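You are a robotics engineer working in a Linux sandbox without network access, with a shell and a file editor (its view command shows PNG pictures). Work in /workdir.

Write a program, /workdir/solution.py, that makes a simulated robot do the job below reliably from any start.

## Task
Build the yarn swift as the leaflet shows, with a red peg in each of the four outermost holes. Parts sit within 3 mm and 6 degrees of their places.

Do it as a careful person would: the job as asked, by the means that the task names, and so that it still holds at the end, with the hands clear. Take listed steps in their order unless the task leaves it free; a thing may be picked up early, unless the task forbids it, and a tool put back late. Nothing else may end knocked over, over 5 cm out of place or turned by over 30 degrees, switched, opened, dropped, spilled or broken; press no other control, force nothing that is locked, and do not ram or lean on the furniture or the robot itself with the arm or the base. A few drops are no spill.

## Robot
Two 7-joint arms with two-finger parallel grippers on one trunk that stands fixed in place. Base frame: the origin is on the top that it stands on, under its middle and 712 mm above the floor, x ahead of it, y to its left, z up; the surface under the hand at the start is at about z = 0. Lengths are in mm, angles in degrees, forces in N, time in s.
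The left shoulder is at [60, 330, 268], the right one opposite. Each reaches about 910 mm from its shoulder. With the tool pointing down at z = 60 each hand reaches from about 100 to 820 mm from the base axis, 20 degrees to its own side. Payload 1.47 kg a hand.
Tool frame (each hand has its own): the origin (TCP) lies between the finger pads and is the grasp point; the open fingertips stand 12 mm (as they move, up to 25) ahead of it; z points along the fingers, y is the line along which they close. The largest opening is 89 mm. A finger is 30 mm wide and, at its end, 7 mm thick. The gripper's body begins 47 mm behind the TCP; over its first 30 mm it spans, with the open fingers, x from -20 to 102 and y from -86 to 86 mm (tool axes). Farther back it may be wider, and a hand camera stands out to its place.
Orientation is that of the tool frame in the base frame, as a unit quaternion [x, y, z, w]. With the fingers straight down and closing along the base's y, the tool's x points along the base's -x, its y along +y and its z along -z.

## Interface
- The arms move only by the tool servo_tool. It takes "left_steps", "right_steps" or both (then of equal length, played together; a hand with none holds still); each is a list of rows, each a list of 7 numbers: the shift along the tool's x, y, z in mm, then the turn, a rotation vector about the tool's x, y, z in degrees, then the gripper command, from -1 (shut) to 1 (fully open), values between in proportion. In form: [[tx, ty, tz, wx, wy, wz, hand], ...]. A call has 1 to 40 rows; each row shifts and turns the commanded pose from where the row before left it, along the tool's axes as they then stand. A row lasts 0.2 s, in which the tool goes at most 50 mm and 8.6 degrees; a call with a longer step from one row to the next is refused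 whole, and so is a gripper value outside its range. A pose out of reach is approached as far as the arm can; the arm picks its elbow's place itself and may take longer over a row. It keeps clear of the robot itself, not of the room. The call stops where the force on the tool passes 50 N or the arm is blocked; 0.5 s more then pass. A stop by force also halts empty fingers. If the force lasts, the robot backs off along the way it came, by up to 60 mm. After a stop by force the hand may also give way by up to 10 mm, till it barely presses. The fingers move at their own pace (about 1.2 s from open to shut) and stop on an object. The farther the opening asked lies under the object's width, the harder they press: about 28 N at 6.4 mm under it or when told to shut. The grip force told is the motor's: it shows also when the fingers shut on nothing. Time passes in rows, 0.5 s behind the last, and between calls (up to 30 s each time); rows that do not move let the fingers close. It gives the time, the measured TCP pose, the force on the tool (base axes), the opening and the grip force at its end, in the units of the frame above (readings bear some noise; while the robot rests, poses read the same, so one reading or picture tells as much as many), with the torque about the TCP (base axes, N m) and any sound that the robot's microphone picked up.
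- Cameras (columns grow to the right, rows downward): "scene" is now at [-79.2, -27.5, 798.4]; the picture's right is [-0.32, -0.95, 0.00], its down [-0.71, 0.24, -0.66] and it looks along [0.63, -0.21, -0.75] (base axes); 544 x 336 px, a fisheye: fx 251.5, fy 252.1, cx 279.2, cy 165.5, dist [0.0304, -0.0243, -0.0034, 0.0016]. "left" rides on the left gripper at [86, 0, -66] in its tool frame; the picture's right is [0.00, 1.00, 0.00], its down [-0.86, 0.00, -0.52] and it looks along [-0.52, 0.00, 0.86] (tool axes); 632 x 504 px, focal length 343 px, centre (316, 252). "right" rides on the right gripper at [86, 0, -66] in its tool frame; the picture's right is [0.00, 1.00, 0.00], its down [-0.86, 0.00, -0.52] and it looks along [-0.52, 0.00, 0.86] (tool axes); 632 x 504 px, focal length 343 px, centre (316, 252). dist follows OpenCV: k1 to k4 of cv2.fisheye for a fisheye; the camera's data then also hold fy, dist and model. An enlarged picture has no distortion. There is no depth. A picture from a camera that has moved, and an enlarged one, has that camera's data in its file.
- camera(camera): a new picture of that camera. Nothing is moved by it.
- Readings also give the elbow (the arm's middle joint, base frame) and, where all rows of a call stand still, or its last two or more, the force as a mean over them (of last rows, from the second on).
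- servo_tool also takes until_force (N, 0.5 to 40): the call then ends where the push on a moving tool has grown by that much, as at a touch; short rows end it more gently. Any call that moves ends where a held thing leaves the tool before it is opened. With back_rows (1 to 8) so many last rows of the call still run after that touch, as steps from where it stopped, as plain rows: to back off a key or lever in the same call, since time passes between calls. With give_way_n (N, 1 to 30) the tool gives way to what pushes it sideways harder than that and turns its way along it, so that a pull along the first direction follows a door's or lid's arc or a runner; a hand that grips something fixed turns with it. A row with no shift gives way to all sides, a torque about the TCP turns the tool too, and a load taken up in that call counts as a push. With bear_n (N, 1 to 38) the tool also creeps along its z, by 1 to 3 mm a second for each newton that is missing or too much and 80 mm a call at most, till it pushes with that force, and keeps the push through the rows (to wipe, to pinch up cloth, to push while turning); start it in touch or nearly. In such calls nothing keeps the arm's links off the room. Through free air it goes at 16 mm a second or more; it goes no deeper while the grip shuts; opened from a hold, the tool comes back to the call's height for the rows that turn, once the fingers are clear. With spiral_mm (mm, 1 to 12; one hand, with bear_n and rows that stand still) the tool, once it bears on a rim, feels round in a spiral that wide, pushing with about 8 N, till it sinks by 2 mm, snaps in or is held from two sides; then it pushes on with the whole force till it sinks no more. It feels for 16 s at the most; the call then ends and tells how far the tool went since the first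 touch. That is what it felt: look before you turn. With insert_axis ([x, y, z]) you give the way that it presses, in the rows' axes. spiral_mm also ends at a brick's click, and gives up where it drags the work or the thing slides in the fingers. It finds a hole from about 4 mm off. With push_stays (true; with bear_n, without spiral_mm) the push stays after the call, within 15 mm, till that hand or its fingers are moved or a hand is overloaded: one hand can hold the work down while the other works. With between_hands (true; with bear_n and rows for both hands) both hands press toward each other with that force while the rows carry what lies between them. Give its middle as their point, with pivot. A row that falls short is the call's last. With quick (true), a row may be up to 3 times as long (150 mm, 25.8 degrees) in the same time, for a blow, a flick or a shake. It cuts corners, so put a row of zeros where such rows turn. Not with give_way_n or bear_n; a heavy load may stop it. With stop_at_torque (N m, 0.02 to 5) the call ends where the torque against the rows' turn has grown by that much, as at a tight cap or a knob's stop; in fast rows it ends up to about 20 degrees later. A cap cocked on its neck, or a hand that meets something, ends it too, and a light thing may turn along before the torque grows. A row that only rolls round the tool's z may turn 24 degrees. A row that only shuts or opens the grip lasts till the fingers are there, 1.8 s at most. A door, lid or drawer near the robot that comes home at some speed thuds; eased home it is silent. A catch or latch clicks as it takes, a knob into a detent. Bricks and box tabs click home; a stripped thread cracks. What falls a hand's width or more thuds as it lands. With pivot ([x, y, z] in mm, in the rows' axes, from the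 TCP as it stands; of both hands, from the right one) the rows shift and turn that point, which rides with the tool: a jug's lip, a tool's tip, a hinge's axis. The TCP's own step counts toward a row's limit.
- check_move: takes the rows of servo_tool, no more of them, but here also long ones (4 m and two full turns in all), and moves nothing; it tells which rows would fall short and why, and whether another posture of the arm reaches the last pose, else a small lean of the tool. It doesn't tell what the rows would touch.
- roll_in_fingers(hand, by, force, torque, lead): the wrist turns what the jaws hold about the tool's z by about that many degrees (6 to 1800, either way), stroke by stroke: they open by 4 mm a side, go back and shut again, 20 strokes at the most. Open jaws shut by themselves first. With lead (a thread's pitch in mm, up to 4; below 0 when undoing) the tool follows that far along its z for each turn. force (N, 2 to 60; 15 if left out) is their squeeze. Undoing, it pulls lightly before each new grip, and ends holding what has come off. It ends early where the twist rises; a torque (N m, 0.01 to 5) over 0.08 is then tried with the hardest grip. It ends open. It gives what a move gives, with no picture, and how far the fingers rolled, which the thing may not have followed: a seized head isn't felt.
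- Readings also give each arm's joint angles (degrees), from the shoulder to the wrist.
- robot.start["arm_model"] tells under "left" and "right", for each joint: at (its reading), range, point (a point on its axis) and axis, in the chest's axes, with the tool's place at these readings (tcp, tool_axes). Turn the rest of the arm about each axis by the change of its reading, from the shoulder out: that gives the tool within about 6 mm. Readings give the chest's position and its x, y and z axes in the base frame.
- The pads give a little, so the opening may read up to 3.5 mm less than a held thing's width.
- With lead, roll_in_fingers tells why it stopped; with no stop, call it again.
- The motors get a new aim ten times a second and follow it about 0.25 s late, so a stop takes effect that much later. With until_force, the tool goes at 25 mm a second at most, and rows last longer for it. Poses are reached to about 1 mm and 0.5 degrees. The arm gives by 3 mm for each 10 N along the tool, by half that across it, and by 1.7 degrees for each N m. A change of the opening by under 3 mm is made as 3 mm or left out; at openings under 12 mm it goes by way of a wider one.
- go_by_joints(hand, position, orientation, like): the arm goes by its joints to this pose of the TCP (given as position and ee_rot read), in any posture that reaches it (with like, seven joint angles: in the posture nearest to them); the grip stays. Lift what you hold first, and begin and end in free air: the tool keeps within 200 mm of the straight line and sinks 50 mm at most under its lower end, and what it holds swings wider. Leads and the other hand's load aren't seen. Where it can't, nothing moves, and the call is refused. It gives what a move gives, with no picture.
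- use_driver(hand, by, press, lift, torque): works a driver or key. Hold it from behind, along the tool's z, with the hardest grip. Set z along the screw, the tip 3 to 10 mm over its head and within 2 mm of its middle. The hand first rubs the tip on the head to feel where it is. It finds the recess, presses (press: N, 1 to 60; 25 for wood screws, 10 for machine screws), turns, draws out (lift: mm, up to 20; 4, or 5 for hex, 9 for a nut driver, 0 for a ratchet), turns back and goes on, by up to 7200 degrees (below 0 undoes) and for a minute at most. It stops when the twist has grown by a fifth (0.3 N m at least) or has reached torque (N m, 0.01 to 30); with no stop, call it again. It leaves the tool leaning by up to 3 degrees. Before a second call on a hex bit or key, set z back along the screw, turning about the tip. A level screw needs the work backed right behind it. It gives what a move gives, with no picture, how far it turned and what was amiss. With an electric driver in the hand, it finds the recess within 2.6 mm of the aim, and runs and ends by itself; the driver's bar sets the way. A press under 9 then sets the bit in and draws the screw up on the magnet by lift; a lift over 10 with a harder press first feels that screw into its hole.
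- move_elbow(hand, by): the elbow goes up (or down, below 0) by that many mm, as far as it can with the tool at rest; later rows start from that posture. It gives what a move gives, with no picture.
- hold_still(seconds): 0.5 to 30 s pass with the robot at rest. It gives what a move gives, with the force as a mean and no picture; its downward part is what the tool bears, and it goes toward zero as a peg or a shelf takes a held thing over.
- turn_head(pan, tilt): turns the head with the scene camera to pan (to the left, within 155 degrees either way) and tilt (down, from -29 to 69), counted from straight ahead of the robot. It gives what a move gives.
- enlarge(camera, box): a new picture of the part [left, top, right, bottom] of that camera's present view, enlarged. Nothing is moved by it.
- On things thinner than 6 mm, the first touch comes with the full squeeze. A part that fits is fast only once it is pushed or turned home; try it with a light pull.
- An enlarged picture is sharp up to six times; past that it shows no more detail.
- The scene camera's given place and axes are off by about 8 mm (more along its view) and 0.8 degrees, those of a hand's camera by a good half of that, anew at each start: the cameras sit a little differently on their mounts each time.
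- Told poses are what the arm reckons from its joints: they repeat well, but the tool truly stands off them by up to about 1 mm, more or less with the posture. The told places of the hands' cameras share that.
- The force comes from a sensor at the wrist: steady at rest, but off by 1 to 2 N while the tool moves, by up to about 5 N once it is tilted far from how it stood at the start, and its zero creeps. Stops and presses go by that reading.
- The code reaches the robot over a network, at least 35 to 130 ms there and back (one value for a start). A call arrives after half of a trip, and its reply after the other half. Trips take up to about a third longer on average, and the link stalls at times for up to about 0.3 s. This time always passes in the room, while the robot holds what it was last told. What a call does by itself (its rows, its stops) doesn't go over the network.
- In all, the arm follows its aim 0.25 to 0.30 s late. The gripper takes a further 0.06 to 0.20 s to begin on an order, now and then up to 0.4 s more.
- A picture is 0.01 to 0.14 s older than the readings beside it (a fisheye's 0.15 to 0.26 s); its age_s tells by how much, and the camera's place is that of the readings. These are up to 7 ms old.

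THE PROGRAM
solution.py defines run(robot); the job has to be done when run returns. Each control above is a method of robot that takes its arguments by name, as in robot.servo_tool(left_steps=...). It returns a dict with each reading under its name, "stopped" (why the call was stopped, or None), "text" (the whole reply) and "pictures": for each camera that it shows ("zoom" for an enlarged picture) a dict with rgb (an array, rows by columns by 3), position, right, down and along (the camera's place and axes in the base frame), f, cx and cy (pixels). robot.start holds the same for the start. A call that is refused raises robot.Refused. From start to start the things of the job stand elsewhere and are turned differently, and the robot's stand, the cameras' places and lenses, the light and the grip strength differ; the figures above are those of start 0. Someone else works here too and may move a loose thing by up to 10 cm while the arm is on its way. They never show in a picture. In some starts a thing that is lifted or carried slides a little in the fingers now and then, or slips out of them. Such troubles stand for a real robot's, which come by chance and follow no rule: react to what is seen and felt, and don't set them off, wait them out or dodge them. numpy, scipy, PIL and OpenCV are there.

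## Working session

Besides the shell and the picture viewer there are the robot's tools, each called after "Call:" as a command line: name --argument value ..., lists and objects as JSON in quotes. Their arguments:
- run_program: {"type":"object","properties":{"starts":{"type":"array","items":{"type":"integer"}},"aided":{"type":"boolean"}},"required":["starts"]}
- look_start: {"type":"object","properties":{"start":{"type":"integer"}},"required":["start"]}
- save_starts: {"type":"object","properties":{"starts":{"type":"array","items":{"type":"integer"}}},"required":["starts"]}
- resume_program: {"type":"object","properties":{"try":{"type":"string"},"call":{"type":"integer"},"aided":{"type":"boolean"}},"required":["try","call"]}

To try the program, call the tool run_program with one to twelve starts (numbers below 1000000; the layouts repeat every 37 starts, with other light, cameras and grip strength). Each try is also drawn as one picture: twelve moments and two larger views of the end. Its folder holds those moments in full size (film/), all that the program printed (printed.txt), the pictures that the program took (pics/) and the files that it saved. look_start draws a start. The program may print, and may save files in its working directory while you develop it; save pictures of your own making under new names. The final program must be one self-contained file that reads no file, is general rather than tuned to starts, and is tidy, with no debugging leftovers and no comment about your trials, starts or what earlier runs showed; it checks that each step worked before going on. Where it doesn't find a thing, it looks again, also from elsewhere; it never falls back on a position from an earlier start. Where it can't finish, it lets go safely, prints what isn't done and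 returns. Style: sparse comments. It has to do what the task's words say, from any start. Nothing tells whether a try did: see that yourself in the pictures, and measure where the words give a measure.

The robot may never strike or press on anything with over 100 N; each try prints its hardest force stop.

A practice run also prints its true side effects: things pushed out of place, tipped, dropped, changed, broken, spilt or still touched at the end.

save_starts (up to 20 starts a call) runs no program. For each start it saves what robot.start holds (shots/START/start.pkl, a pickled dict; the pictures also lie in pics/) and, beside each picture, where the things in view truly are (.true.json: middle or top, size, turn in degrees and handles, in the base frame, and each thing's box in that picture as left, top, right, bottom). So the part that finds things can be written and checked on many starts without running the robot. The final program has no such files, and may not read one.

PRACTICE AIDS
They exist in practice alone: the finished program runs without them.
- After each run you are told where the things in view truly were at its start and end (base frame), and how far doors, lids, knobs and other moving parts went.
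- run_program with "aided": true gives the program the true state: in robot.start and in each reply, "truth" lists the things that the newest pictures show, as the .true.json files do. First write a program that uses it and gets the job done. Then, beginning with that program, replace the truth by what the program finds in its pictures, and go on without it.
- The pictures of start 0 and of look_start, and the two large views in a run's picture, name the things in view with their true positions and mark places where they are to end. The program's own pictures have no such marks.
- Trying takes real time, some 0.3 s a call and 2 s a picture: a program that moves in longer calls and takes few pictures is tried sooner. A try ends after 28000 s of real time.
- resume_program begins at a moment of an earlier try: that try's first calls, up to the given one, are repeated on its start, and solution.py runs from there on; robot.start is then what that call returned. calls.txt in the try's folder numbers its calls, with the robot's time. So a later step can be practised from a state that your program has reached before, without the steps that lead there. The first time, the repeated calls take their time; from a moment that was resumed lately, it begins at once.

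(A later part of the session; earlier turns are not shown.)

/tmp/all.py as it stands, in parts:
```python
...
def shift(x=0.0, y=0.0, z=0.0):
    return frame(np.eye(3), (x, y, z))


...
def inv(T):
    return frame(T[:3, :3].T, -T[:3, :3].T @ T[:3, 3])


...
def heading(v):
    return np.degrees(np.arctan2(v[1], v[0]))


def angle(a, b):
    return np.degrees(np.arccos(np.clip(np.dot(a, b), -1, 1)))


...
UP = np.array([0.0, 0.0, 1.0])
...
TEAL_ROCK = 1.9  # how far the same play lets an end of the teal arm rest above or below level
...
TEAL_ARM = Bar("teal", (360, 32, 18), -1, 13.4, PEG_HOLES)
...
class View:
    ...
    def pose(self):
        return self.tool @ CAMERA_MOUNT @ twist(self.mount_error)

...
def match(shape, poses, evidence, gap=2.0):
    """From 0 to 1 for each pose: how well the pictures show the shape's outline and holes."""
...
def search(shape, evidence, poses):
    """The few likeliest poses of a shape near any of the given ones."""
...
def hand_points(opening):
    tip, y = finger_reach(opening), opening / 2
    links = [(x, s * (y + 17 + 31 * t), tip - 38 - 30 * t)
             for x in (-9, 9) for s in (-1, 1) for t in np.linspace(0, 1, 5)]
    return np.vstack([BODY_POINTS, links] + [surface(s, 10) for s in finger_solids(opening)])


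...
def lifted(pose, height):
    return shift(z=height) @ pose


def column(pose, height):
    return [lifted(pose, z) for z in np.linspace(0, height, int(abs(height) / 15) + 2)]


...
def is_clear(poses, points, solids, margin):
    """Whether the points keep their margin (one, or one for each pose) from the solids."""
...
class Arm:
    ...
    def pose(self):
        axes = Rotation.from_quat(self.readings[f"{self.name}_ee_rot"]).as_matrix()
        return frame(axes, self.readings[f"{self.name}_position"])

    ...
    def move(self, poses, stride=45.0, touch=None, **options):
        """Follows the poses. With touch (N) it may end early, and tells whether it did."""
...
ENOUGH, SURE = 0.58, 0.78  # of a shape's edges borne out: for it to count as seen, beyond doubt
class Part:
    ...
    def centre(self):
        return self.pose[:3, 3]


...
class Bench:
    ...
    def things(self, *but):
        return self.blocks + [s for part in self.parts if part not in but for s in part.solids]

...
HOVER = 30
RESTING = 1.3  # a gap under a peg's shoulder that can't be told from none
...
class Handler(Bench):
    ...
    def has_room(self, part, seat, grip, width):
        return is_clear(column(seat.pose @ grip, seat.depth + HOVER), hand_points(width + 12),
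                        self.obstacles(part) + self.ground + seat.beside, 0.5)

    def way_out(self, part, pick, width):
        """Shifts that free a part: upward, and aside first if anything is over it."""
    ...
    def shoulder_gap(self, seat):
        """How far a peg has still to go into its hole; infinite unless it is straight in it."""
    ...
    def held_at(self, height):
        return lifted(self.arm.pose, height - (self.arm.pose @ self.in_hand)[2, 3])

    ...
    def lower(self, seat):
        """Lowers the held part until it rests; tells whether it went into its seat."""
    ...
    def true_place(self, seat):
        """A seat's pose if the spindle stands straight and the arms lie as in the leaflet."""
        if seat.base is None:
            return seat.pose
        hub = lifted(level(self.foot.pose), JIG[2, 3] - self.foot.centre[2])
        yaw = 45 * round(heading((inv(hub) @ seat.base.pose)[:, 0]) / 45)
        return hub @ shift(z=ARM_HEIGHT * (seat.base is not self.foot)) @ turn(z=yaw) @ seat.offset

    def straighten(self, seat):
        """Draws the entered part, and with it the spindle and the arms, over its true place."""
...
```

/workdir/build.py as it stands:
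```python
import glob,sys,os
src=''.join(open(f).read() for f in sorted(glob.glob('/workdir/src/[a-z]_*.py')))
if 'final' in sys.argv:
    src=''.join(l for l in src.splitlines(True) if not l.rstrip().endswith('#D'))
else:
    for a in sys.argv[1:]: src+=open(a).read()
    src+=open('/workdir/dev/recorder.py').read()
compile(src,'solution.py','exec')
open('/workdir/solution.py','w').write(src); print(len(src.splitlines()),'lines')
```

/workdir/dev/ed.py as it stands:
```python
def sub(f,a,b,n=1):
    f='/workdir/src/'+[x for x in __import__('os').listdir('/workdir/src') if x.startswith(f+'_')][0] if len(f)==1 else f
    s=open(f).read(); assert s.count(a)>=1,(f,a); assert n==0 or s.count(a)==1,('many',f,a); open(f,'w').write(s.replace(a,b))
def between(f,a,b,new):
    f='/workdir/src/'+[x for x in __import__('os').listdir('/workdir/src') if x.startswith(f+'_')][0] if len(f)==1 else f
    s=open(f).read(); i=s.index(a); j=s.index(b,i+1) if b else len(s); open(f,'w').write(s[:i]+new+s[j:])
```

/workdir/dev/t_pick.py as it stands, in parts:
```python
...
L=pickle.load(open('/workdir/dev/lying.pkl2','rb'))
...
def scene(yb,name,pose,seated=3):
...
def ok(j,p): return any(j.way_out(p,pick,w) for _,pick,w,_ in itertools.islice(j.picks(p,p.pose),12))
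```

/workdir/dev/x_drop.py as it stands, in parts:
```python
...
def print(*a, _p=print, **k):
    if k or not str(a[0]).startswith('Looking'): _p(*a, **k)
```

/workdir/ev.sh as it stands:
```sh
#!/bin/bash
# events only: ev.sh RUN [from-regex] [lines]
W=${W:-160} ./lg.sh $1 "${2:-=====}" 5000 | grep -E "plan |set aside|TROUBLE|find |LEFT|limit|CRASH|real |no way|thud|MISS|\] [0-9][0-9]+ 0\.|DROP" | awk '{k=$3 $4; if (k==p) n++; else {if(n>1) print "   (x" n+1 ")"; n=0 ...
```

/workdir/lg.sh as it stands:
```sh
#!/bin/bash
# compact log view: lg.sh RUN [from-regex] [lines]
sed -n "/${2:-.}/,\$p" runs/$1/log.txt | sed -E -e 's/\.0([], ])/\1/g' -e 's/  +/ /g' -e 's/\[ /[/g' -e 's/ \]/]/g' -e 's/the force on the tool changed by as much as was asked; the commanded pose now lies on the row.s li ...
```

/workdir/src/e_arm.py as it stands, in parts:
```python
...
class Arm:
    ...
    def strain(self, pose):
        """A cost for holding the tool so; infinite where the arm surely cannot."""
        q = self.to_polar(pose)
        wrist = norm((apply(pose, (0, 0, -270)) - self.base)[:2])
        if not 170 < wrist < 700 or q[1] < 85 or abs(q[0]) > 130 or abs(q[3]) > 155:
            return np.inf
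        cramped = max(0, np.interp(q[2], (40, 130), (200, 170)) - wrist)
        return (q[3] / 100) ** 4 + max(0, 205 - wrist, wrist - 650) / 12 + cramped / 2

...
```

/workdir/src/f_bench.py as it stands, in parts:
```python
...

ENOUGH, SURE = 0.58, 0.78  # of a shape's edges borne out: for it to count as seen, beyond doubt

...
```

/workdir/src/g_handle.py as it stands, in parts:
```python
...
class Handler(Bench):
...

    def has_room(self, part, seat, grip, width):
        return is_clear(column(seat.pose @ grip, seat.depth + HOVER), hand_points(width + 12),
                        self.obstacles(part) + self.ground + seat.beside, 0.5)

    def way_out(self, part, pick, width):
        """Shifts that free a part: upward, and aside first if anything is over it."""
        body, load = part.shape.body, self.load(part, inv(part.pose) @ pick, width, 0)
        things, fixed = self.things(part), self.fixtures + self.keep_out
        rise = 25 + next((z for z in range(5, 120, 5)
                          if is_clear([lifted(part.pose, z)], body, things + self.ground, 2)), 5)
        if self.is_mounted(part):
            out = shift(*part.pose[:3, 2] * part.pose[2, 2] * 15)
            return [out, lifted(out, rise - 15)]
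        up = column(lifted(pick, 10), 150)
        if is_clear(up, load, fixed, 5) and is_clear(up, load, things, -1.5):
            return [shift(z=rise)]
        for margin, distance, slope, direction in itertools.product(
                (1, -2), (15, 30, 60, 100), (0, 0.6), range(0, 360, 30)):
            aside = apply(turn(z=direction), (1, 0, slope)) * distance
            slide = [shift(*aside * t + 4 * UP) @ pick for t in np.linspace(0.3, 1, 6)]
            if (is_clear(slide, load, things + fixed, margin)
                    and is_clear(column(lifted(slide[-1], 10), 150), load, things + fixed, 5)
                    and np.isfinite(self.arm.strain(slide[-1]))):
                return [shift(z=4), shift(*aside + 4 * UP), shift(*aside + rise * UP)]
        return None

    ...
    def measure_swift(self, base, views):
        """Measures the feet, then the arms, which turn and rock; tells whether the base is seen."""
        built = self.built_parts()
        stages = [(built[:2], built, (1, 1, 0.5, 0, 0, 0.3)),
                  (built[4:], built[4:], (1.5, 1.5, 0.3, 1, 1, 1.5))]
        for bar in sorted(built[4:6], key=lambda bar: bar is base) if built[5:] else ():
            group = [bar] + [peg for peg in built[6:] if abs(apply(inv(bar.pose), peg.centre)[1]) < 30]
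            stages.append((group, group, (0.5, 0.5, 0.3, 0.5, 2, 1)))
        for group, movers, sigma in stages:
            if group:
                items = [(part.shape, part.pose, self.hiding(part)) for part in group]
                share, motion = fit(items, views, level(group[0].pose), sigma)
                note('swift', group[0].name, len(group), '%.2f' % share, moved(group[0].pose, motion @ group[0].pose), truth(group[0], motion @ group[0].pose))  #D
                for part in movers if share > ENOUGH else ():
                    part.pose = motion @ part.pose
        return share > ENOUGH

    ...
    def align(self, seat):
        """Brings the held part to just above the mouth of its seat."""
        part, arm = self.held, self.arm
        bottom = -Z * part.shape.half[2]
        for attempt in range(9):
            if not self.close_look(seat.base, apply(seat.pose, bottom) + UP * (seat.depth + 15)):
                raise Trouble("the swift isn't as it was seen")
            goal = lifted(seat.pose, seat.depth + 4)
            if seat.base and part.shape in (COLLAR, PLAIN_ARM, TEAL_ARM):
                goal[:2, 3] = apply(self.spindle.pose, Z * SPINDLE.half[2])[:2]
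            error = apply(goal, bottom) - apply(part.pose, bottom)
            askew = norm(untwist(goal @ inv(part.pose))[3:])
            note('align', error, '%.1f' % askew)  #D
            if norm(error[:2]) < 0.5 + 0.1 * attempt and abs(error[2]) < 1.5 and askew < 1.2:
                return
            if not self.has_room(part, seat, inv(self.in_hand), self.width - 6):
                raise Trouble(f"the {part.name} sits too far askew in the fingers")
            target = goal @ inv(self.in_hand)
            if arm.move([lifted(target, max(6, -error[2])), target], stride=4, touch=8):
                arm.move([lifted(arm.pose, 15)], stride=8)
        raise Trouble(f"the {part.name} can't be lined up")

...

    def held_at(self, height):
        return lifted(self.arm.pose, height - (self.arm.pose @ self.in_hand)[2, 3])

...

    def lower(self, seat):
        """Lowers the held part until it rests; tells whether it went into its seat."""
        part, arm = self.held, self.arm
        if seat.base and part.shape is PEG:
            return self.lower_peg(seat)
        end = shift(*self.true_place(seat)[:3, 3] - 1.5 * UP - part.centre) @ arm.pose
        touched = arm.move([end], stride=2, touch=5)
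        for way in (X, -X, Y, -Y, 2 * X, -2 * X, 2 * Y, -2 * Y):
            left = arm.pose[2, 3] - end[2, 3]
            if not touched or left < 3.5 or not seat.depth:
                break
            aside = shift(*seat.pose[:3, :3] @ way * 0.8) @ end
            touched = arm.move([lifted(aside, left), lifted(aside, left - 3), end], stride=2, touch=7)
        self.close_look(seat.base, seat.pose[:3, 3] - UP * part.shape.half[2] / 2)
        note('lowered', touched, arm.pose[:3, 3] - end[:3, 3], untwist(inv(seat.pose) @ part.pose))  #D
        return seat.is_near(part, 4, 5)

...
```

```bash
cd /workdir && cat > /tmp/e.py <<'EOF'
exec(open('/workdir/dev/ed.py').read())
between('g','    def held_at(self','    def lower(self, seat):','''    def drop_to(self, height):
        """How far the held part's middle is above a height."""
        return (self.arm.pose @ self.in_hand)[2, 3] - height

    def zigzag(self, seat, start, end):
        """Takes the held peg from one height to another, swaying so that its arm doesn't cling."""
        drops = self.drop_to(np.linspace(start, end, max(5, int(abs(end - start) / 0.3))))
        widths = np.minimum(1.6, 0.35 * np.arange(len(drops))[::-1])
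        self.arm.move([shift(*seat.base.pose[:3, 0] * width * (-1) ** n - drop * UP) @ self.arm.pose
                       for n, (width, drop) in enumerate(zip(widths, drops))], 1.5, touch=5)

    def gap_at(self, seat, height):
        for tolerance in (0.3, 0.5, 0.6, 0.7):
            if abs(self.drop_to(height)) > tolerance:
                self.arm.move([lifted(self.arm.pose, -0.85 * self.drop_to(height))], 1.5, touch=5)
        return self.shoulder_gap(seat)

    def lower_peg(self, seat):
        """Works a peg into its hole until its shoulder just rests, or else out again.

        The arms tip at the least push, and if they rock they throw the pegs out.
        """
        mouth, rest = seat.pose[2, 3] + seat.depth, self.true_place(seat)[2, 3] - 0.35
        self.zigzag(seat, mouth + 2, mouth - 6)
        if self.shoulder_gap(seat) < np.inf:
            self.straighten(seat)
            for rock in (TEAL_ROCK, 0, -TEAL_ROCK) if seat.base.shape is TEAL_ARM else (0, -0.8):
                gap = self.gap_at(seat, rest + rock)
                if RESTING < gap < np.inf and not rock:
                    self.zigzag(seat, rest + 0.5, rest)
                    gap = self.gap_at(seat, rest)
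                if gap < RESTING - rock / 4:
                    return True
                if gap == np.inf:
                    break
        self.zigzag(seat, self.held.centre[2], mouth + 1)
        return False

''')
between('g','    def has_room(self','    def way_out(self','''    def has_room(self, part, seat, grip, width, margin=5.0):
        way, hand = column(seat.pose @ grip, seat.depth + HOVER), hand_points(width + 7 + margin)
        return (is_clear(way, hand, self.things(part) + self.ground + seat.beside, 0.5)
                and is_clear(way, hand, self.fixtures + self.keep_out, margin))

''')
sub('g','inv(self.in_hand), self.width - 6):','inv(self.in_hand), self.width, 0):',0)
sub('g','''                    part.pose = motion @ part.pose
        return share > ENOUGH''','''                    part.pose = motion @ part.pose
        return share > FAINT''')
sub('f','''ENOUGH, SURE = 0.58, 0.78  # of a shape's edges borne out: for it to count as seen, beyond doubt''','''FAINT, ENOUGH, SURE = 0.45, 0.58, 0.78  # shares of a shape's edges that the pictures bear out''')
sub('e','(40, 130), (200, 170))','(40, 130), (220, 190))')
EOF
python /tmp/e.py && cat dev/x_drop.py && cat src/d_search.py && cat dev/t_pick.py
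```

```text
# practice only: lets go of parts on the way, to exercise the recovery
_move = Arm.move
_D = dict(rng=None, seen={})
def _drop_move(self, poses, stride=45.0, touch=None):
    j = _S['job']
    if j.held is not None and self is j.arm and stride == 30 and id(j.held) not in _D['seen']:
        if _D['rng'] is None: _D['rng'] = np.random.default_rng(int(abs(self.mount_error[0]) * 1e6))
        _D['seen'][id(j.held)] = 1
        if _D['rng'].random() < 0.55:
            k = int(_D['rng'].integers(1, len(poses)))
            _move(self, poses[:k], 15)
            self.grip_command = float((self.opening + 14) / 44.5 - 1)
            with suppress(Trouble): _move(self, poses[k:k + 1], stride)
            self.set_fingers(0)
            note('DROP', j.held.name, self.pose[:3, 3])
            raise Trouble('test drop')
    return _move(self, poses, stride, touch)
Arm.move = _drop_move
def print(*a, _p=print, **k):
    if k or not str(a[0]).startswith('Looking'): _p(*a, **k)


# ---------------------------------------------------------------- finding things

# log(R/G) and log(B/G) relative to the mat's: their middle, their spread, their slant.
COLOURS = {"mat": ((0.0, 0.0), (0.11, 0.07), 0.0),
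           "teal": ((-0.07, 0.18), (0.28, 0.09), 0.0),
           "red": ((1.05, 0.12), (0.26, 0.25), 0.0),
           "brown": ((0.62, -0.02), (0.11, 0.19), 0.7),
           "beech": ((0.55, -0.19), (0.13, 0.16), 0.2),
           "cream": ((0.35, 0.04), (0.10, 0.12), 0.0),
           "steel": ((0.30, 0.10), (0.18, 0.15), 0.0)}


class Evidence:
    """Where a view shows one colour, and up to what height each pixel is hidden."""

    def __init__(self, view, colour, tint, others=(), ignored=()):
        self.view = view
        middle, width, slant = COLOURS[colour]
        a, b, light = cv2.split(view.tones - np.float32(tint + (*middle, 0)))
        burnt = view.smooth > 248
        a, b = a * ~(burnt[..., 0] & (a < 0)), b * ~(burnt[..., 1] & (b > 0))
        distance = ((a + slant * b) / width[0]) ** 2 + (b / width[1]) ** 2
        if colour not in ("cream", "steel", "beech"):
            distance[burnt[..., 0] & (view.smooth[..., 1] > 200)] = 9
        darkest = -0.3 if colour in ("cream", "steel") else -1.2
        self.like = np.clip((light - darkest) * 4 + 1, 0, 1) / (1 + distance ** 3)
        self.cover = np.full(a.shape, -np.inf, np.float32)
        fingers = [s.moved(view.tool) for s in finger_solids(view.opening)]
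        layers = [(s.pose[2, 3], s) for s in others] + [(1e4, s) for s in (*ignored, *fingers)]
        to_camera = inv(view.pose)
        for height, solid in sorted(layers, key=lambda layer: layer[0]):
            points = surface(solid, max(solid.half.min(), solid.half.max() / 6))
            points = points[apply(to_camera, points)[:, 2] > 10]
            if len(points):
                hull = cv2.convexHull(view.project(points).astype(np.int32))
                cv2.fillConvexPoly(self.cover, hull, float(height))

    @cached_property
    def near_edge(self):
        change = cv2.morphologyEx(self.view.tones, cv2.MORPH_GRADIENT, np.ones((4, 4)))
        strong = (contrast(change) > 0.7).astype(np.uint8)
        reach = 22 * self.view.f / self.view.pose[2, 3]
        return cv2.blur(self.like, (5, 5)) * (cv2.distanceTransform(1 - strong, cv2.DIST_L2, 3) < reach)

    def pixels(self, points):
        """The indices of the points' pixels, and which of the points can be seen."""
        pixels = self.view.project(points)
        seen = self.view.inside(pixels, 0)
        u, v = np.moveaxis((pixels * seen[..., None] + 0.5).astype(int), -1, 0)
        return (v, u), seen & (self.cover[v, u] < points[..., 2])


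def contrast(change):
    size = norm(change * np.float32([10, 10, 5])) ** 2
    return size / (1 + size)


def match(shape, poses, evidence, gap=2.0):
    """From 0 to 1 for each pose: how well the pictures show the shape's outline and holes."""
    axes, origins = poses[:, :3, :3], poses[:, :3, 3]
    sums = np.zeros((4, len(poses)))

    def placed(i, points):
        return np.einsum("nij,nj->ni", axes[i], points)

    def faces(eyes, points, normals):
        return eyes @ normals.T - (points * normals).sum(1)

    points, tangents, first, second = np.moveaxis(shape.probes, 1, 0)
    for e in evidence:
        tones = e.view.tones
        eyes = np.einsum("nji,nj->ni", axes, e.view.pose[:3, 3] - origins)
        i, k = np.nonzero(faces(eyes, points, first) * faces(eyes, points, second) < 0)
        out = unit(np.cross(tangents[k], eyes[i] - points[k]))
        out = placed(i, out * gap * np.sign((out * (first + second)[k]).sum(1))[:, None])
        at = placed(i, points[k]) + origins[i]
        (inner, seen), (outer, seen_too) = e.pixels(at - out), e.pixels(at + out)
        seen &= seen_too
        step = np.maximum(contrast(tones[inner] - tones[outer]) * (1 - 0.25 * e.like[outer]), 0)
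        sums[0] += np.bincount(i, seen * e.like[inner] * step, len(poses))
        sums[1] += np.bincount(i, seen, len(poses))
        i, k = np.nonzero(faces(eyes, *np.moveaxis(shape.holes, 1, 0)) > 0.5 * norm(eyes)[:, None])
        at = placed(i, shape.holes[k, 0]) + origins[i]
        hole, seen = e.pixels(at)
        rim = np.min([tones[e.pixels(at + 10 * side * axes[i, :, a])[0]][:, 2]
                      for side in (-1, 1) for a in (0, 1)], 0)
        dark = np.clip((rim - tones[hole][:, 2]) * 3, 0, 1)
        sums[2] += np.bincount(i, seen * dark, len(poses))
        sums[3] += np.bincount(i, seen, len(poses))
    holes = (sums[2] + 0.3) / (sums[3] + 0.5) if len(shape.holes) else 1.0
    return sums[0] / (sums[1] + 0.05 * len(points)) * (0.4 + 0.6 * holes)


def colour_share(points, evidence):
    total, count = 0, 0.3
    for e in evidence:
        pixels, seen = e.pixels(points)
        total, count = total + (e.near_edge[pixels] * seen).sum(-1), count + seen.sum(-1)
    return total / count


def lying(shape, evidence, low, high, count=60000):
    """Poses between two corners of the table that have the shape's colour along their middle."""
    poses = []
    for rest, height in shape.rests:
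        n = count // len(shape.rests)
        tries = int(np.prod(high - low) / 10 / len(shape.rests)) + n
        raised = RANDOM.uniform(0, 70, tries) * (RANDOM.random(tries) < 0.5)
        centres = np.c_[RANDOM.uniform(low, high, (tries, 2)), height + 4 + raised]
        likely = np.flatnonzero(colour_share(centres[:, None], evidence) > 0.45)
        if len(likely):
            pick = RANDOM.choice(likely, min(n, 100 * len(likely)))
            slope = np.arcsin(np.minimum(raised[pick] / shape.half.max(), 0.8))
            angles = np.c_[RANDOM.uniform(0, 2 * np.pi, len(pick)),
                           slope * RANDOM.integers(-1, 2, len(pick))]
            batch = np.tile(np.eye(4), (len(pick), 1, 1))
            batch[:, :3, :3] = Rotation.from_euler("ZY", angles).as_matrix() @ rest[:3, :3]
            batch[:, :3, 3] = centres[pick]
            share = colour_share(apply(batch, shape.core), evidence)
            poses += list(batch[np.argsort(-np.minimum(share, 0.75), kind="stable")[:n // 10]])
    return poses


def polish(shape, pose, evidence, gaps, count=150):
    """Random search near a pose, ever finer. Returns the score and the pose."""
    for gap in gaps:
        sigma = np.repeat([gap, min(gap / shape.half.max(), 0.12)], 3) * (1, 1, 0.5, 0.5, 0.5, 1)
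        steps = RANDOM.normal(0, 1, (count, 6)) * sigma * RANDOM.choice([0.4, 1, 2], (count, 1))
        steps[0] = 0
        poses = np.tile(pose, (count, 1, 1))
        poses[:, :3, :3] = Rotation.from_rotvec(steps[:, 3:]).as_matrix() @ pose[:3, :3]
        poses[:, :3, 3] += steps[:, :3]
        poses[1::3, :3, 3] += np.outer(RANDOM.normal(0, gap / 25, len(poses[1::3])),
                                       pose[:3, :3] @ shape.core[0])
        sunk = -apply(poses, shape.probes[::3, 0])[..., 2].min(1)
        scores = match(shape, poses, evidence, gap) - 0.02 * np.maximum(sunk - 2, 0)
        pose = poses[scores.argmax()]
    return scores.max(), pose


def search(shape, evidence, poses):
    """The few likeliest poses of a shape near any of the given ones."""
    if not poses:
        return []
    poses = np.array(poses)
    scores = match(shape, poses, evidence, min(6.0, 0.7 * shape.half.min()))
    marks, found = apply(poses, shape.core), []
    while len(found) < 12 and scores.max() > 0.05:
        best = scores.argmax()
        found.append((0.0, poses[best]))
        same_way_up = np.abs(poses[:, 2, 2] - poses[best, 2, 2]) < 0.5
        scores[same_way_up & (norm(marks - marks[best]).max(1) < 20)] = 0
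    for gaps, keep in (((5, 4, 3), 12), ((4, 3, 3, 2), 6), ((3, 2, 2, 2), 4)):
        found = sorted((polish(shape, pose, evidence, gaps) for _, pose in found[:keep]),
                       key=lambda result: -result[0])
    return [pose for score, pose in found if score > 0.2]


def search_by_top(shape, evidence, low, high):
    """Upright poses of a mirror-bright pin, of which only the top has a colour of its own."""
    x, y = np.meshgrid(*(np.arange(a, b, 2.5) for a, b in zip(low, high)))
    ring = np.array([edge[0] for edge in ring_edge(0 * Z, 9, Z, 8)])
    found = []
    for ground in (0, MAT_TOP, MAT_TOP + 18, MAT_TOP + 24):
        tops = np.c_[x.ravel(), y.ravel(), np.full(x.size, ground + 2 * shape.half[2])]
        tops = tops[colour_share(tops[:, None], evidence) > 0.6]
        if len(tops):
            around = colour_share(tops[:, None] + ring, evidence)
            best = np.argmax(colour_share(tops[:, None], evidence) - around)
            found.append(shift(*tops[best] - shape.half[2] * Z))
    return found
exec(open('/workdir/dev/common.py').read())
note=lambda *a:0
L=pickle.load(open('/workdir/dev/lying.pkl2','rb'))
if not os.path.exists('/tmp/bases.pkl'): pickle.dump({s:load(r)[-1] for s,r in((-1,'030_start7'),(1,'030_start10'))},open('/tmp/bases.pkl','wb'))
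B=pickle.load(open('/tmp/bases.pkl','rb'))
def scene(yb,name,pose,seated=3):
    j=mkjob(B[np.sign(yb)]); j.board=shift(265,yb); j.furnish(); j.list_parts()
    j.parked=j.idle.pose
    if name=='spindle':
        j.parts[1].pose=j.stack[0].pose; p=j.spindle
    else:
        for q,s in zip(j.parts[1:],j.stack): q.pose=s.pose
        H=sorted(j.holes,key=lambda h:-norm(h.pose[:3,3]-pose[:3,3]))
        for q,s in list(zip(j.parts[7:],H))[:seated]: q.pose=s.pose
        p=j.parts[6]
    p.pose=pose; return j,p
def ok(j,p): return any(j.way_out(p,pick,w) for _,pick,w,_ in itertools.islice(j.picks(p,p.pose),12))
```

```bash
cd /workdir && cat > /tmp/b.py <<'EOF'
exec(open('/workdir/dev/t_pick.py').read())
print(L[0][:-1] if not isinstance(L[0][-1],str) else L[0])
for n,l in enumerate(L):
    yb,name,pose=[x for x in l if isinstance(x,(int,float,np.floating))][0],[x for x in l if isinstance(x,str) and x in('peg','spindle')][0],[x for x in l if isinstance(x,np.ndarray) and x.shape==(4,4)][0]
    j,p=scene(yb,name,pose)
    if not ok(j,p): print(n,name,'yb %d'%yb,(pose[:3,3]-(0,yb,0)).round(),'dir %d'%heading(pose[:,2]),'tilt %d'%angle(pose[:3,2],UP),flush=True)
EOF
timeout 550 python /tmp/b.py; python build.py dev/x_drop.py
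```

```text
('020_start0', -400, 'spindle')
2 peg yb -350 [403.  37.  17.] dir 96 tilt 88
10 peg yb 249 [414. -79.  43.] dir -76 tilt 37
17 peg yb 249 [409. -21.  15.] dir 90 tilt 88
18 peg yb 249 [342. -89.  16.] dir -41 tilt 89
20 peg yb -353 [375.  64.  16.] dir -19 tilt 91
23 peg yb -353 [417.  67.  27.] dir -76 tilt 65
33 peg yb -345 [379.  61.  16.] dir -110 tilt 89
35 peg yb -345 [401. 100.  16.] dir -81 tilt 89
37 peg yb -300 [328. -61.  25.] dir -96 tilt 102
39 peg yb -300 [408. -10.  15.] dir -90 tilt 88
42 peg yb -345 [387.  55.  18.] dir -127 tilt 87
1947 lines
```

Call:
run_program --starts '[38,42,47,51,59,67]' --aided true

```text
start 38: the program ran to its end; ended at 1016 s after 630 calls; force stops 0; side effects: none; picture: runs/036_start38/film.png
truly, at the start (base frame, mm): swift cross foot middle [364.0, 90.0, 18.0], turned -114.0 degrees; swift spindle middle [255.0, 50.0, 50.0], turned -90.0 degrees; swift collar middle [204.0, -283.0, 17.0], turned -179.0 degrees; plain swift arm middle [152.0, -70.0, 15.0], turned -105.0 degrees; teal swift arm middle [128.0, -592.0, 15.0], turned -74.0 degrees; swift peg middle [255.0, -480.0, 53.0], turned -90.0 degrees; swift peg middle [255.0, -565.0, 53.0], turned -90.0 degrees; swift peg middle [345.0, -480.0, 53.0], turned -90.0 degrees; swift peg middle [345.0, -565.0, 53.0], turned -90.0 degrees; jute pouch middle [635.0, 7.0, 310.0], turned -90.0 degrees; twine roll middle [623.0, -233.0, 322.0], turned -90.0 degrees; twine roll middle [623.0, -233.0, 246.0], turned -90.0 degrees; yarn swift leaflet middle [510.0, -250.0, 133.0], turned -90.0 degrees; twine roll middle [623.0, -297.0, 322.0], turned -90.0 degrees; big clear tub middle [623.0, -297.0, 296.0], turned -90.0 degrees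; big tub lid middle [623.0, -297.0, 394.0], turned -90.0 degrees
truly, at the end (base frame, mm): swift cross foot middle [284.0, -249.0, 18.0], turned -180.0 degrees; swift spindle middle [283.0, -249.0, 54.0], turned -137.0 degrees; swift collar middle [284.0, -248.0, 41.0], turned 163.0 degrees; plain swift arm middle [283.0, -250.0, 61.0], turned 136.0 degrees; teal swift arm middle [283.0, -250.0, 61.0], turned 46.0 degrees; swift peg middle [397.0, -131.0, 103.0], turned -91.0 degrees; swift peg middle [165.0, -134.0, 101.0], turned 100.0 degrees; swift peg middle [401.0, -364.0, 101.0], turned -61.0 degrees; felt pen middle [613.0, 36.0, 298.0], turned -100.0 degrees; felt pen middle [612.0, 20.0, 302.0], turned -99.0 degrees; felt pen middle [612.0, 5.0, 302.0], turned 50.0 degrees; felt pen middle [612.0, -24.0, 298.0], turned 56.0 degrees; paper towel roll middle [590.0, 533.0, 302.0], turned 90.0 degrees; jute pouch middle [635.0, 7.0, 310.0], turned -90.0 degrees; sealed crayon case middle [625.0, 236.0, 422.0], turned -90.0 degrees; twine roll middle [623.0, -233.0, 322.0], turned -90.0 degrees
truly, parts that move: left socket flap turns from 0 (shut) to 95 (open) degrees: -0 at the start, -0 to -0 on the way, -0 at the end
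The yarn swift is built.

start 42: the program ran to its end; ended at 1302 s after 840 calls; force stops 0; side effects: none; picture: runs/036_start42/film.png
truly, at the start (base frame, mm): swift cross foot middle [351.0, -316.0, 18.0], turned -87.0 degrees; swift spindle middle [255.0, -50.0, 50.0], turned -90.0 degrees; swift collar middle [336.0, -27.0, 17.0], turned 8.0 degrees; plain swift arm middle [129.0, -62.0, 15.0], turned 83.0 degrees; teal swift arm middle [149.0, -589.0, 15.0], turned 73.0 degrees; swift peg middle [255.0, -580.0, 53.0], turned -90.0 degrees; swift peg middle [255.0, -665.0, 53.0], turned -90.0 degrees; swift peg middle [345.0, -580.0, 53.0], turned -90.0 degrees; swift peg middle [345.0, -665.0, 53.0], turned -90.0 degrees; felt pen middle [612.0, -124.0, 298.0], turned 56.0 degrees; felt pen middle [629.0, -113.0, 295.0], turned -165.0 degrees; jute pouch middle [635.0, -93.0, 310.0], turned -90.0 degrees; sealed crayon case middle [625.0, 137.0, 422.0], turned -90.0 degrees; twine roll middle [624.0, -333.0, 322.0], turned -90.0 degrees; twine roll middle [624.0, -333.0, 246.0], turned -90.0 degrees; yarn swift leaflet middle [510.0, -350.0, 133.0], turned -90.0 degrees
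truly, at the end (base frame, mm): swift cross foot middle [284.0, -349.0, 18.0], turned 0.0 degrees; swift spindle middle [285.0, -350.0, 54.0], turned 34.0 degrees; swift collar middle [284.0, -349.0, 41.0], turned -53.0 degrees; plain swift arm middle [285.0, -350.0, 61.0], turned -45.0 degrees; teal swift arm middle [285.0, -349.0, 61.0], turned 45.0 degrees; swift peg middle [402.0, -233.0, 101.0], turned -14.0 degrees; swift peg middle [401.0, -466.0, 101.0], turned -31.0 degrees; swift peg middle [168.0, -466.0, 101.0], turned -108.0 degrees; swift peg middle [169.0, -233.0, 101.0], turned 0.0 degrees; coloured pencil middle [610.0, -701.0, 308.0], turned -133.0 degrees; coloured pencil middle [610.0, -720.0, 308.0], turned -146.0 degrees; coloured pencil middle [617.0, -670.0, 307.0], turned 117.0 degrees; coloured pencil middle [616.0, -728.0, 307.0], turned -155.0 degrees; paper towel roll middle [590.0, 433.0, 302.0], turned 90.0 degrees; jute pouch middle [635.0, -692.0, 310.0], turned -90.0 degrees; coloured pencil middle [654.0, -683.0, 310.0], turned -10.0 degrees
truly, parts that move: left socket flap turns from 0 (shut) to 95 (open) degrees: -0 at the start, -0 to -0 on the way, -0 at the end
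The yarn swift is built.

start 47: the program ran to its end; ended at 974 s after 591 calls; force stops 0; side effects: none; picture: runs/036_start47/film.png
truly, at the start (base frame, mm): swift cross foot middle [401.0, 547.0, 17.0], turned 0.0 degrees; swift spindle middle [255.0, 550.0, 50.0], turned -90.0 degrees; swift collar middle [267.0, 606.0, 17.0], turned 162.0 degrees; plain swift arm middle [115.0, 453.0, 15.0], turned 7.0 degrees; teal swift arm middle [219.0, -122.0, 15.0], turned -1.0 degrees; swift peg middle [255.0, 20.0, 53.0], turned -90.0 degrees; swift peg middle [255.0, -65.0, 53.0], turned -90.0 degrees; swift peg middle [345.0, 20.0, 53.0], turned -90.0 degrees; swift peg middle [345.0, -65.0, 53.0], turned -90.0 degrees; twine roll middle [624.0, 139.0, 246.0], turned -90.0 degrees; twine roll middle [624.0, 139.0, 322.0], turned -90.0 degrees; coloured pencil middle [617.0, -70.0, 307.0], turned 117.0 degrees; coloured pencil middle [610.0, -84.0, 308.0], turned -141.0 degrees; coloured pencil middle [610.0, -101.0, 308.0], turned -133.0 degrees; coloured pencil middle [620.0, -97.0, 308.0], turned -8.0 degrees; twine roll middle [624.0, 203.0, 246.0], turned -90.0 degrees
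truly, at the end (base frame, mm): swift cross foot middle [285.0, 250.0, 18.0], turned 0.0 degrees; swift spindle middle [285.0, 250.0, 54.0], turned -166.0 degrees; swift collar middle [285.0, 250.0, 41.0], turned 93.0 degrees; plain swift arm middle [286.0, 250.0, 61.0], turned 136.0 degrees; teal swift arm middle [285.0, 250.0, 61.0], turned 45.0 degrees; swift peg middle [328.0, 309.0, 27.0], turned -31.0 degrees; swift peg middle [169.0, 132.0, 101.0], turned -90.0 degrees; swift peg middle [401.0, 367.0, 101.0], turned 74.0 degrees; swift peg middle [403.0, 134.0, 101.0], turned -60.0 degrees; felt pen middle [613.0, 536.0, 298.0], turned -100.0 degrees; felt pen middle [612.0, 520.0, 302.0], turned -99.0 degrees; felt pen middle [612.0, 505.0, 302.0], turned 50.0 degrees; felt pen middle [612.0, 476.0, 298.0], turned 56.0 degrees; felt pen middle [629.0, 487.0, 295.0], turned -165.0 degrees; felt pen middle [627.0, 475.0, 302.0], turned 153.0 degrees; jute pouch middle [635.0, 507.0, 310.0], turned -90.0 degrees
Not done: peg.

start 51: the program ran to its end; ended at 418 s after 274 calls; force stops 0; side effects: none; picture: runs/036_start51/film.png
truly, at the start (base frame, mm): swift cross foot middle [340.0, 3.0, 18.0], turned -101.0 degrees; swift spindle middle [255.0, 50.0, 50.0], turned -90.0 degrees; swift collar middle [117.0, -246.0, 15.0], turned -169.0 degrees; plain swift arm middle [148.0, 30.0, 15.0], turned -104.0 degrees; teal swift arm middle [173.0, -544.0, 15.0], turned 92.0 degrees; swift peg middle [255.0, -480.0, 53.0], turned -90.0 degrees; swift peg middle [255.0, -565.0, 53.0], turned -90.0 degrees; swift peg middle [345.0, -565.0, 53.0], turned -90.0 degrees; jute pouch middle [635.0, 7.0, 310.0], turned -90.0 degrees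; twine roll middle [623.0, -233.0, 322.0], turned -90.0 degrees; twine roll middle [623.0, -233.0, 246.0], turned -90.0 degrees; sealed crayon case middle [625.0, 236.0, 422.0], turned -90.0 degrees; twine roll middle [623.0, -297.0, 322.0], turned -90.0 degrees; big tub lid middle [623.0, -297.0, 394.0], turned -90.0 degrees; big clear tub middle [623.0, -297.0, 296.0], turned -90.0 degrees; twine roll middle [623.0, -297.0, 246.0], turned -90.0 degrees
truly, at the end (base frame, mm): swift cross foot middle [285.0, -250.0, 18.0], turned -180.0 degrees; swift spindle middle [285.0, -250.0, 54.0], turned -135.0 degrees; swift collar middle [228.0, -206.0, 17.0], turned 134.0 degrees; plain swift arm middle [148.0, 30.0, 15.0], turned -104.0 degrees; teal swift arm middle [173.0, -544.0, 15.0], turned 92.0 degrees; swift peg middle [255.0, -480.0, 53.0], turned -90.0 degrees; swift peg middle [255.0, -565.0, 53.0], turned -90.0 degrees; swift peg middle [345.0, -480.0, 53.0], turned -90.0 degrees; swift peg middle [345.0, -565.0, 53.0], turned -90.0 degrees; swift bottom foot middle [285.0, -250.0, 18.0], turned -90.0 degrees; swift project board middle [265.0, -250.0, 14.0], turned -90.0 degrees; paper towel roll middle [590.0, 533.0, 302.0], turned 90.0 degrees; yarn swift leaflet middle [510.0, -250.0, 133.0], turned -90.0 degrees; sealed crayon case middle [625.0, 236.0, 422.0], turned -90.0 degrees; twine roll middle [623.0, -233.0, 246.0], turned -90.0 degrees; twine roll middle [623.0, -297.0, 246.0], turned -90.0 degrees
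truly, parts that move: left socket flap turns from 0 (shut) to 95 (open) degrees: -0 at the start, -0 to -0 on the way, -0 at the end
Not done: collar, plain arm, teal arm, peg, peg, peg, peg.

start 59: the program ran to its end; ended at 472 s after 260 calls; force stops 0; side effects: none; picture: runs/036_start59/film.png
truly, at the start (base frame, mm): swift cross foot middle [353.0, 107.0, 18.0], turned -178.0 degrees; swift spindle middle [255.0, 50.0, 50.0], turned -90.0 degrees; swift collar middle [186.0, -147.0, 17.0], turned -118.0 degrees; plain swift arm middle [77.0, -63.0, 12.0], turned -102.0 degrees; teal swift arm middle [162.0, -492.0, 15.0], turned -91.0 degrees; swift peg middle [255.0, -480.0, 53.0], turned -90.0 degrees; swift peg middle [255.0, -565.0, 53.0], turned -90.0 degrees; swift peg middle [345.0, -565.0, 53.0], turned -90.0 degrees; jute pouch middle [635.0, 7.0, 310.0], turned -90.0 degrees; twine roll middle [623.0, -233.0, 246.0], turned -90.0 degrees; twine roll middle [623.0, -233.0, 322.0], turned -90.0 degrees; yarn swift leaflet middle [510.0, -250.0, 133.0], turned -90.0 degrees; twine roll middle [623.0, -297.0, 246.0], turned -90.0 degrees; big clear tub middle [623.0, -297.0, 296.0], turned -90.0 degrees; twine roll middle [623.0, -297.0, 322.0], turned -90.0 degrees; big tub lid middle [623.0, -297.0, 394.0], turned -90.0 degrees
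truly, at the end (base frame, mm): swift cross foot middle [284.0, -250.0, 18.0], turned -180.0 degrees; swift spindle middle [284.0, -249.0, 54.0], turned -133.0 degrees; swift collar middle [284.0, -249.0, 41.0], turned -160.0 degrees; plain swift arm middle [77.0, -63.0, 12.0], turned -102.0 degrees; teal swift arm middle [162.0, -492.0, 15.0], turned -91.0 degrees; swift peg middle [255.0, -480.0, 53.0], turned -90.0 degrees; swift peg middle [255.0, -565.0, 53.0], turned -90.0 degrees; swift peg middle [345.0, -480.0, 53.0], turned -90.0 degrees; swift peg middle [345.0, -565.0, 53.0], turned -90.0 degrees; jute pouch middle [635.0, 7.0, 310.0], turned -90.0 degrees; paper towel roll middle [590.0, 533.0, 302.0], turned 90.0 degrees; twine roll middle [623.0, -233.0, 322.0], turned -90.0 degrees; twine roll middle [623.0, -233.0, 246.0], turned -90.0 degrees; sealed crayon case middle [625.0, 236.0, 422.0], turned -90.0 degrees; yarn swift leaflet middle [510.0, -250.0, 133.0], turned -90.0 degrees; twine roll middle [623.0, -297.0, 322.0], turned -90.0 degrees
truly, parts that move: left socket flap turns from 0 (shut) to 95 (open) degrees: -0 at the start, -0 to -0 on the way, -0 at the end
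Not done: plain arm, teal arm, peg, peg, peg, peg.

start 67: the program ran to its end; ended at 1465 s after 972 calls; force stops 0; side effects: none; picture: runs/036_start67/film.png
truly, at the start (base frame, mm): swift cross foot middle [416.0, 194.0, 17.0], turned -169.0 degrees; swift collar middle [211.0, 242.0, 15.0], turned -115.0 degrees; plain swift arm middle [150.0, 45.0, 15.0], turned -90.0 degrees; teal swift arm middle [175.0, -461.0, 15.0], turned -102.0 degrees; swift peg middle [255.0, -380.0, 53.0], turned -90.0 degrees; swift peg middle [255.0, -465.0, 53.0], turned -90.0 degrees; swift peg middle [345.0, -380.0, 53.0], turned -90.0 degrees; swift peg middle [345.0, -465.0, 53.0], turned -90.0 degrees; yarn swift leaflet middle [510.0, -150.0, 133.0], turned -90.0 degrees; big clear tub middle [624.0, -197.0, 296.0], turned -90.0 degrees; twine roll middle [624.0, -197.0, 322.0], turned -90.0 degrees; twine roll middle [624.0, -197.0, 246.0], turned -90.0 degrees; big tub lid middle [624.0, -197.0, 394.0], turned -90.0 degrees; jute pouch middle [635.0, 107.0, 310.0], turned -90.0 degrees; twine roll middle [624.0, -261.0, 322.0], turned -90.0 degrees; swift bottom foot middle [285.0, -150.0, 18.0], turned -90.0 degrees
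truly, at the end (base frame, mm): swift cross foot middle [285.0, -150.0, 18.0], turned 180.0 degrees; swift spindle middle [286.0, -151.0, 54.0], turned -123.0 degrees; swift collar middle [286.0, -150.0, 41.0], turned -20.0 degrees; plain swift arm middle [286.0, -151.0, 61.0], turned 137.0 degrees; teal swift arm middle [286.0, -152.0, 61.0], turned 45.0 degrees; swift peg middle [343.0, -85.0, 17.0], turned -51.0 degrees; swift peg middle [119.0, -267.0, 14.0], turned -132.0 degrees; swift peg middle [389.0, -63.0, 16.0], turned -34.0 degrees; swift peg middle [401.0, -34.0, 103.0], turned -152.0 degrees; coloured pencil middle [610.0, -463.0, 308.0], turned -167.0 degrees; coloured pencil middle [610.0, -501.0, 308.0], turned -133.0 degrees; coloured pencil middle [610.0, -520.0, 308.0], turned -146.0 degrees; coloured pencil middle [616.0, -528.0, 307.0], turned -155.0 degrees; jute pouch middle [635.0, -492.0, 310.0], turned -90.0 degrees; coloured pencil middle [652.0, -503.0, 310.0], turned 95.0 degrees; coloured pencil middle [654.0, -483.0, 310.0], turned -10.0 degrees
Not done: peg, peg, peg.
```

```bash
cd /workdir && ./ev.sh 036_start51 "===== collar" 14; echo; W=200 ./lg.sh 036_start59 . 400 | grep -E "plain|no way|check" | head -30
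```

```text
[201 314] plan collar 6.6 0 24 [0. 0. 30.] [58.6 101.2 36.7 2.1 -13.2 23.] [19.4 241. 61.5 -4.3 2.2 29.9] z 112
[209 323] MISS collar [74 75 76 77] 1 0.51 [-0. -0. -0. 0. -0. 0.] T [72 -212 11] 178.0/0 e[44.8 -34.2 4.7]
[209 323] TROUBLE the collar isn't where it was seen
[224 343] MISS collar [78 79 80 81] 1 0.14 [0.5 0.2 -0.7 -0.2 -0.2 0.] T [72 -212 11] 178.0/0 e[213. -39.3 29.6]
[224 343] find collar 4 0.74 T [72 -212 11] 178.0/0 e[0.4 -0.8 1.3]
[224 343] no way
[233 360] plan collar 3.8 0 24 [0. 0. 30.] [83. 121.2 32.8 -39.6 19.3 23.5] [18.8 240.6 62.5 -33.7 16.7 25.] z 63
[249 383] .servo_tool None thud [239.6 -213.1 139] [0.8 0.4 0.1] 54.1
[250 384] DROP collar [239.5 -213. 138.9]
[250 384] TROUBLE test drop
[266 404] MISS collar [92 93 94 95] 1 0.03 [2.2 -2.7 -0.9 0. -0. -0.] T [228 -206 17] 134.0/0 e[-153. -9.1 23.2]
[266 404] MISS collar [92 93 94 95] 1 0.20 [-0.2 0.1 -0.5 -0.2 0.1 -0.] T [228 -206 17] 134.0/0 e[56.3 -45.5 23.8]
[266 404] find collar 4 0.76 T [228 -206 17] 134.0/0 e[-0.2 -1.1 0.9]
[274 418] no plan collar 0 0 0.0

[28 48] MISS plain arm [0 1 2 3] 11 0.11 [2.4 -0.2 -0.9 0.8 0.5 -0.2] T [77 -63 12] -102.0/3 e[210.1 -187.3 48.4]
[28 48] find plain arm 8 0.78 T [77 -63 12] -102.0/3 e[-1.9 0.4 -1.3]
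[28 48] no way
[28 48] no way
[28 48] no way
[28 48] no way
[28 48] no way
[28 48] find plain arm 8 0.48 T [77 -63 12] -102.0/3 e[-1.9 0.4 -1.3]
[28 48] no way
[28 48] no way
[28 48] no way
[28 48] no way
[28 48] no way
[28 48] find plain arm 8 0.48 T [77 -63 12] -102.0/3 e[-1.9 0.4 -1.3]
[28 48] no way
[28 48] no way
[28 48] no way
[28 48] no way
[28 48] no way
[115 193] ===== plain arm
[131 212] MISS plain arm [49 50 51 52 53] 11 0.09 [2.5 3. -0.4 -0.8 -0.6 1.1] T [77 -63 12] -102.0/3 e[209.9 -184.1 48.2]
[131 212] find plain arm 8 0.48 T [77 -63 12] -102.0/3 e[-1.8 0.4 -1.7]
[131 212] no way
[131 212] no way
[131 212] no way
[131 212] no way
[131 212] no way
[131 212] find plain arm 8 0.48 T [77 -63 12] -102.0/3 e[-1.8 0.4 -1.7]
[131 212] no way
[131 212] no way
```

```bash
cd /workdir && cat > /tmp/b.py <<'EOF'
import re,glob
n=0
for f in sorted(glob.glob('/workdir/runs/0[123]*/log.txt')):
    if not re.search('/0(20|21|26|30|34|35|36)_',f): continue
    n+=1; part=None; out=[]
    for l in open(f):
        m=re.match(r'\[(\d+) (\d+)\] (.*)',l)
        if not m: continue
        t=int(m[2]); s=m[3]
        if s.startswith('plan '): part=re.match(r'plan ([a-z ]+)',s)[1].strip()
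        if s.startswith('shut'): t0=t
        if 'TROUBLE' in s and ('left the tool' in s or 'slipped' in s): out.append('%s+%d'%(part,t-t0))
    if out: print(f[14:-8],out)
print(n)
EOF
python /tmp/b.py; ./ev.sh 036_start67 "===== peg" 70 | grep -v MISS | cut -c1-130
```

```text
020_start0 ['spindle+6', 'plain arm+7']
020_start6 ['cross foot+7']
021_start22 ['teal arm+13']
026_start10 ['peg+6']
026_start3 ['plain arm+5']
026_start8 ['spindle+6']
026_start9 ['collar+4']
030_start15 ['teal arm+4']
030_start16 ['cross foot+4']
030_start8 ['spindle+5']
034_start20 ['collar+5']
034_start25 ['peg+1', 'peg+2']
035_start20 ['collar+2', 'plain arm+1']
035_start35 ['spindle+4']
035_start36 ['teal arm+2', 'teal arm+4', 'peg+6']
036_start42 ['cross foot+4']
54
[380 556] plan peg 1.6 0 24 [0. 0.1 45.] [-14.4 202. 86.6 -0.6 -0.2 -0.] [40.8 452.4 133.5 4. -0. -0.] z 207
[423 616] plan peg 2.7 0 24 [-0.1 0.1 45.] [-10. 289.3 87.1 -5.1 0.9 14.5] [30.5 125.9 139. -0.9 0.2 15.] z 177
[439 637] .servo_tool None thud [278.3 -301.6 180.2] [-0.7 0.4 0.9] 34.8
[440 639] DROP peg [278.3 -301.6 180.2]
[440 639] TROUBLE test drop
[456 656] find peg 16 0.91 T [293 -313 52] -98.0/0 e[-0.8 -1. -0.2]
[457 656] plan peg 2.7 0 24 [0. 0. 30.] [4. 233. 84.8 3.6 -0.8 15.4] [30.5 126.1 135.7 -0.8 0.2 15.] z 160
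[493 718] TROUBLE the peg isn't where it was put
[508 735] find peg 16 0.92 T [333 -213 78] -62.0/90 e[-0.4 -0.7 -0.7]
[508 735] find peg 16 0.91 T [409 -24 94] 54.0/17 e[-0.5 -0.7 0.1]
[508 735] no plan peg 71 0 0.0
[508 735] no plan peg 71 0 0.0
[509 735] plan peg 9.2 0 12 [0. 0. 30.] [23.5 322.3 99.8 4.7 -0. 0.1] [30.7 334.6 252.4 -5.7 -4.9 0.5] z 130
[568 798] plan peg 3.9 31 24 [0. 0. 30.] [31.4 280.7 291. -66.4 13.7 6.] [31.8 126.2 146.7 -3.2 0.8 15.] z 321
[633 971] TROUBLE the peg doesn't go in
[664 1000] find peg 8 0.76 T [345 -88 17] 174.0/89 e[-0. -0.3 -1.2]
[672 1015] find peg 8 0.70 T [345 -88 17] 174.0/89 e[-8.4 -7.6 -1.3]
[680 1024] find peg 8 0.46 T [345 -88 17] 174.0/89 e[-0. -0.3 -1.2]
[688 1032] no plan peg 0 0 0.0
[688 1032] no plan peg 0 0 0.0
   (x3)
[688 1032] set aside peg
[688 1032] no plan peg 0 0 0.0
[689 1032] plan peg 0.8 0 24 [0.1 0. 45.] [-14.5 202.5 86.8 -75.5 -0.1 0.4] [40.6 452.6 131.9 -71.5 -0. 0.] z 207
[732 1096] no plan peg 0 0 0.0
[732 1096] no plan peg 0 0 0.0
   (x3)
[732 1096] set aside peg
[732 1096] no plan peg 0 0 0.0
[733 1096] plan peg 3.4 0 24 [-0. 0. 45.] [-34.6 237.4 87.2 4.6 -1.2 14.9] [30.4 124.8 138.6 -0.5 0.1 15.] z 152
[770 1154] no plan peg 0 0 0.0
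[770 1154] no plan peg 0 0 0.0
   (x3)
[770 1154] set aside peg
[770 1154] no plan peg 0 0 0.0
[771 1154] plan peg 0 0 24 [0.1 0. 45.] [-25.4 315.4 86.4 10.4 -0.3 0.2] [70. 319.2 134.9 3.8 -0. 0.] z 206
[787 1183] .servo_tool None thud [327.9 -103.4 179.1] [-1 0.2 1.2] 34.8
[788 1184] DROP peg [328. -103.4 179.1]
[788 1184] TROUBLE test drop
   (x4)
[804 1202] locate plain arm [292 293 294 295] 11 0.84 [0.4 -1.1 0.1 0.1 0.1 22.6] T [286 -151 61] 143.0/0 e[-0.6 -0.8 -0.2]
[804 1202] find peg 16 0.91 T [337 -229 16] -146.0/89 e[-0.5 -0.5 0.4]
[804 1202] find peg 16 0.90 T [389 -63 16] -34.0/89 e[0.1 -0.6 0.9]
[804 1202] find peg 16 0.79 T [119 -267 14] -132.0/94 e[0.4 -1.5 0.8]
[804 1202] find peg 8 0.35 T [343 -85 17] -51.0/89 e[-9.9 -9.5 -1.2]
[812 1227] find peg 8 0.35 T [343 -85 17] -51.0/89 e[-9.9 -9.5 -1.2]
[820 1236] find peg 8 0.35 T [343 -85 17] -51.0/89 e[-9.9 -9.5 -1.2]
[828 1244] no plan peg 3 0 0.0
```

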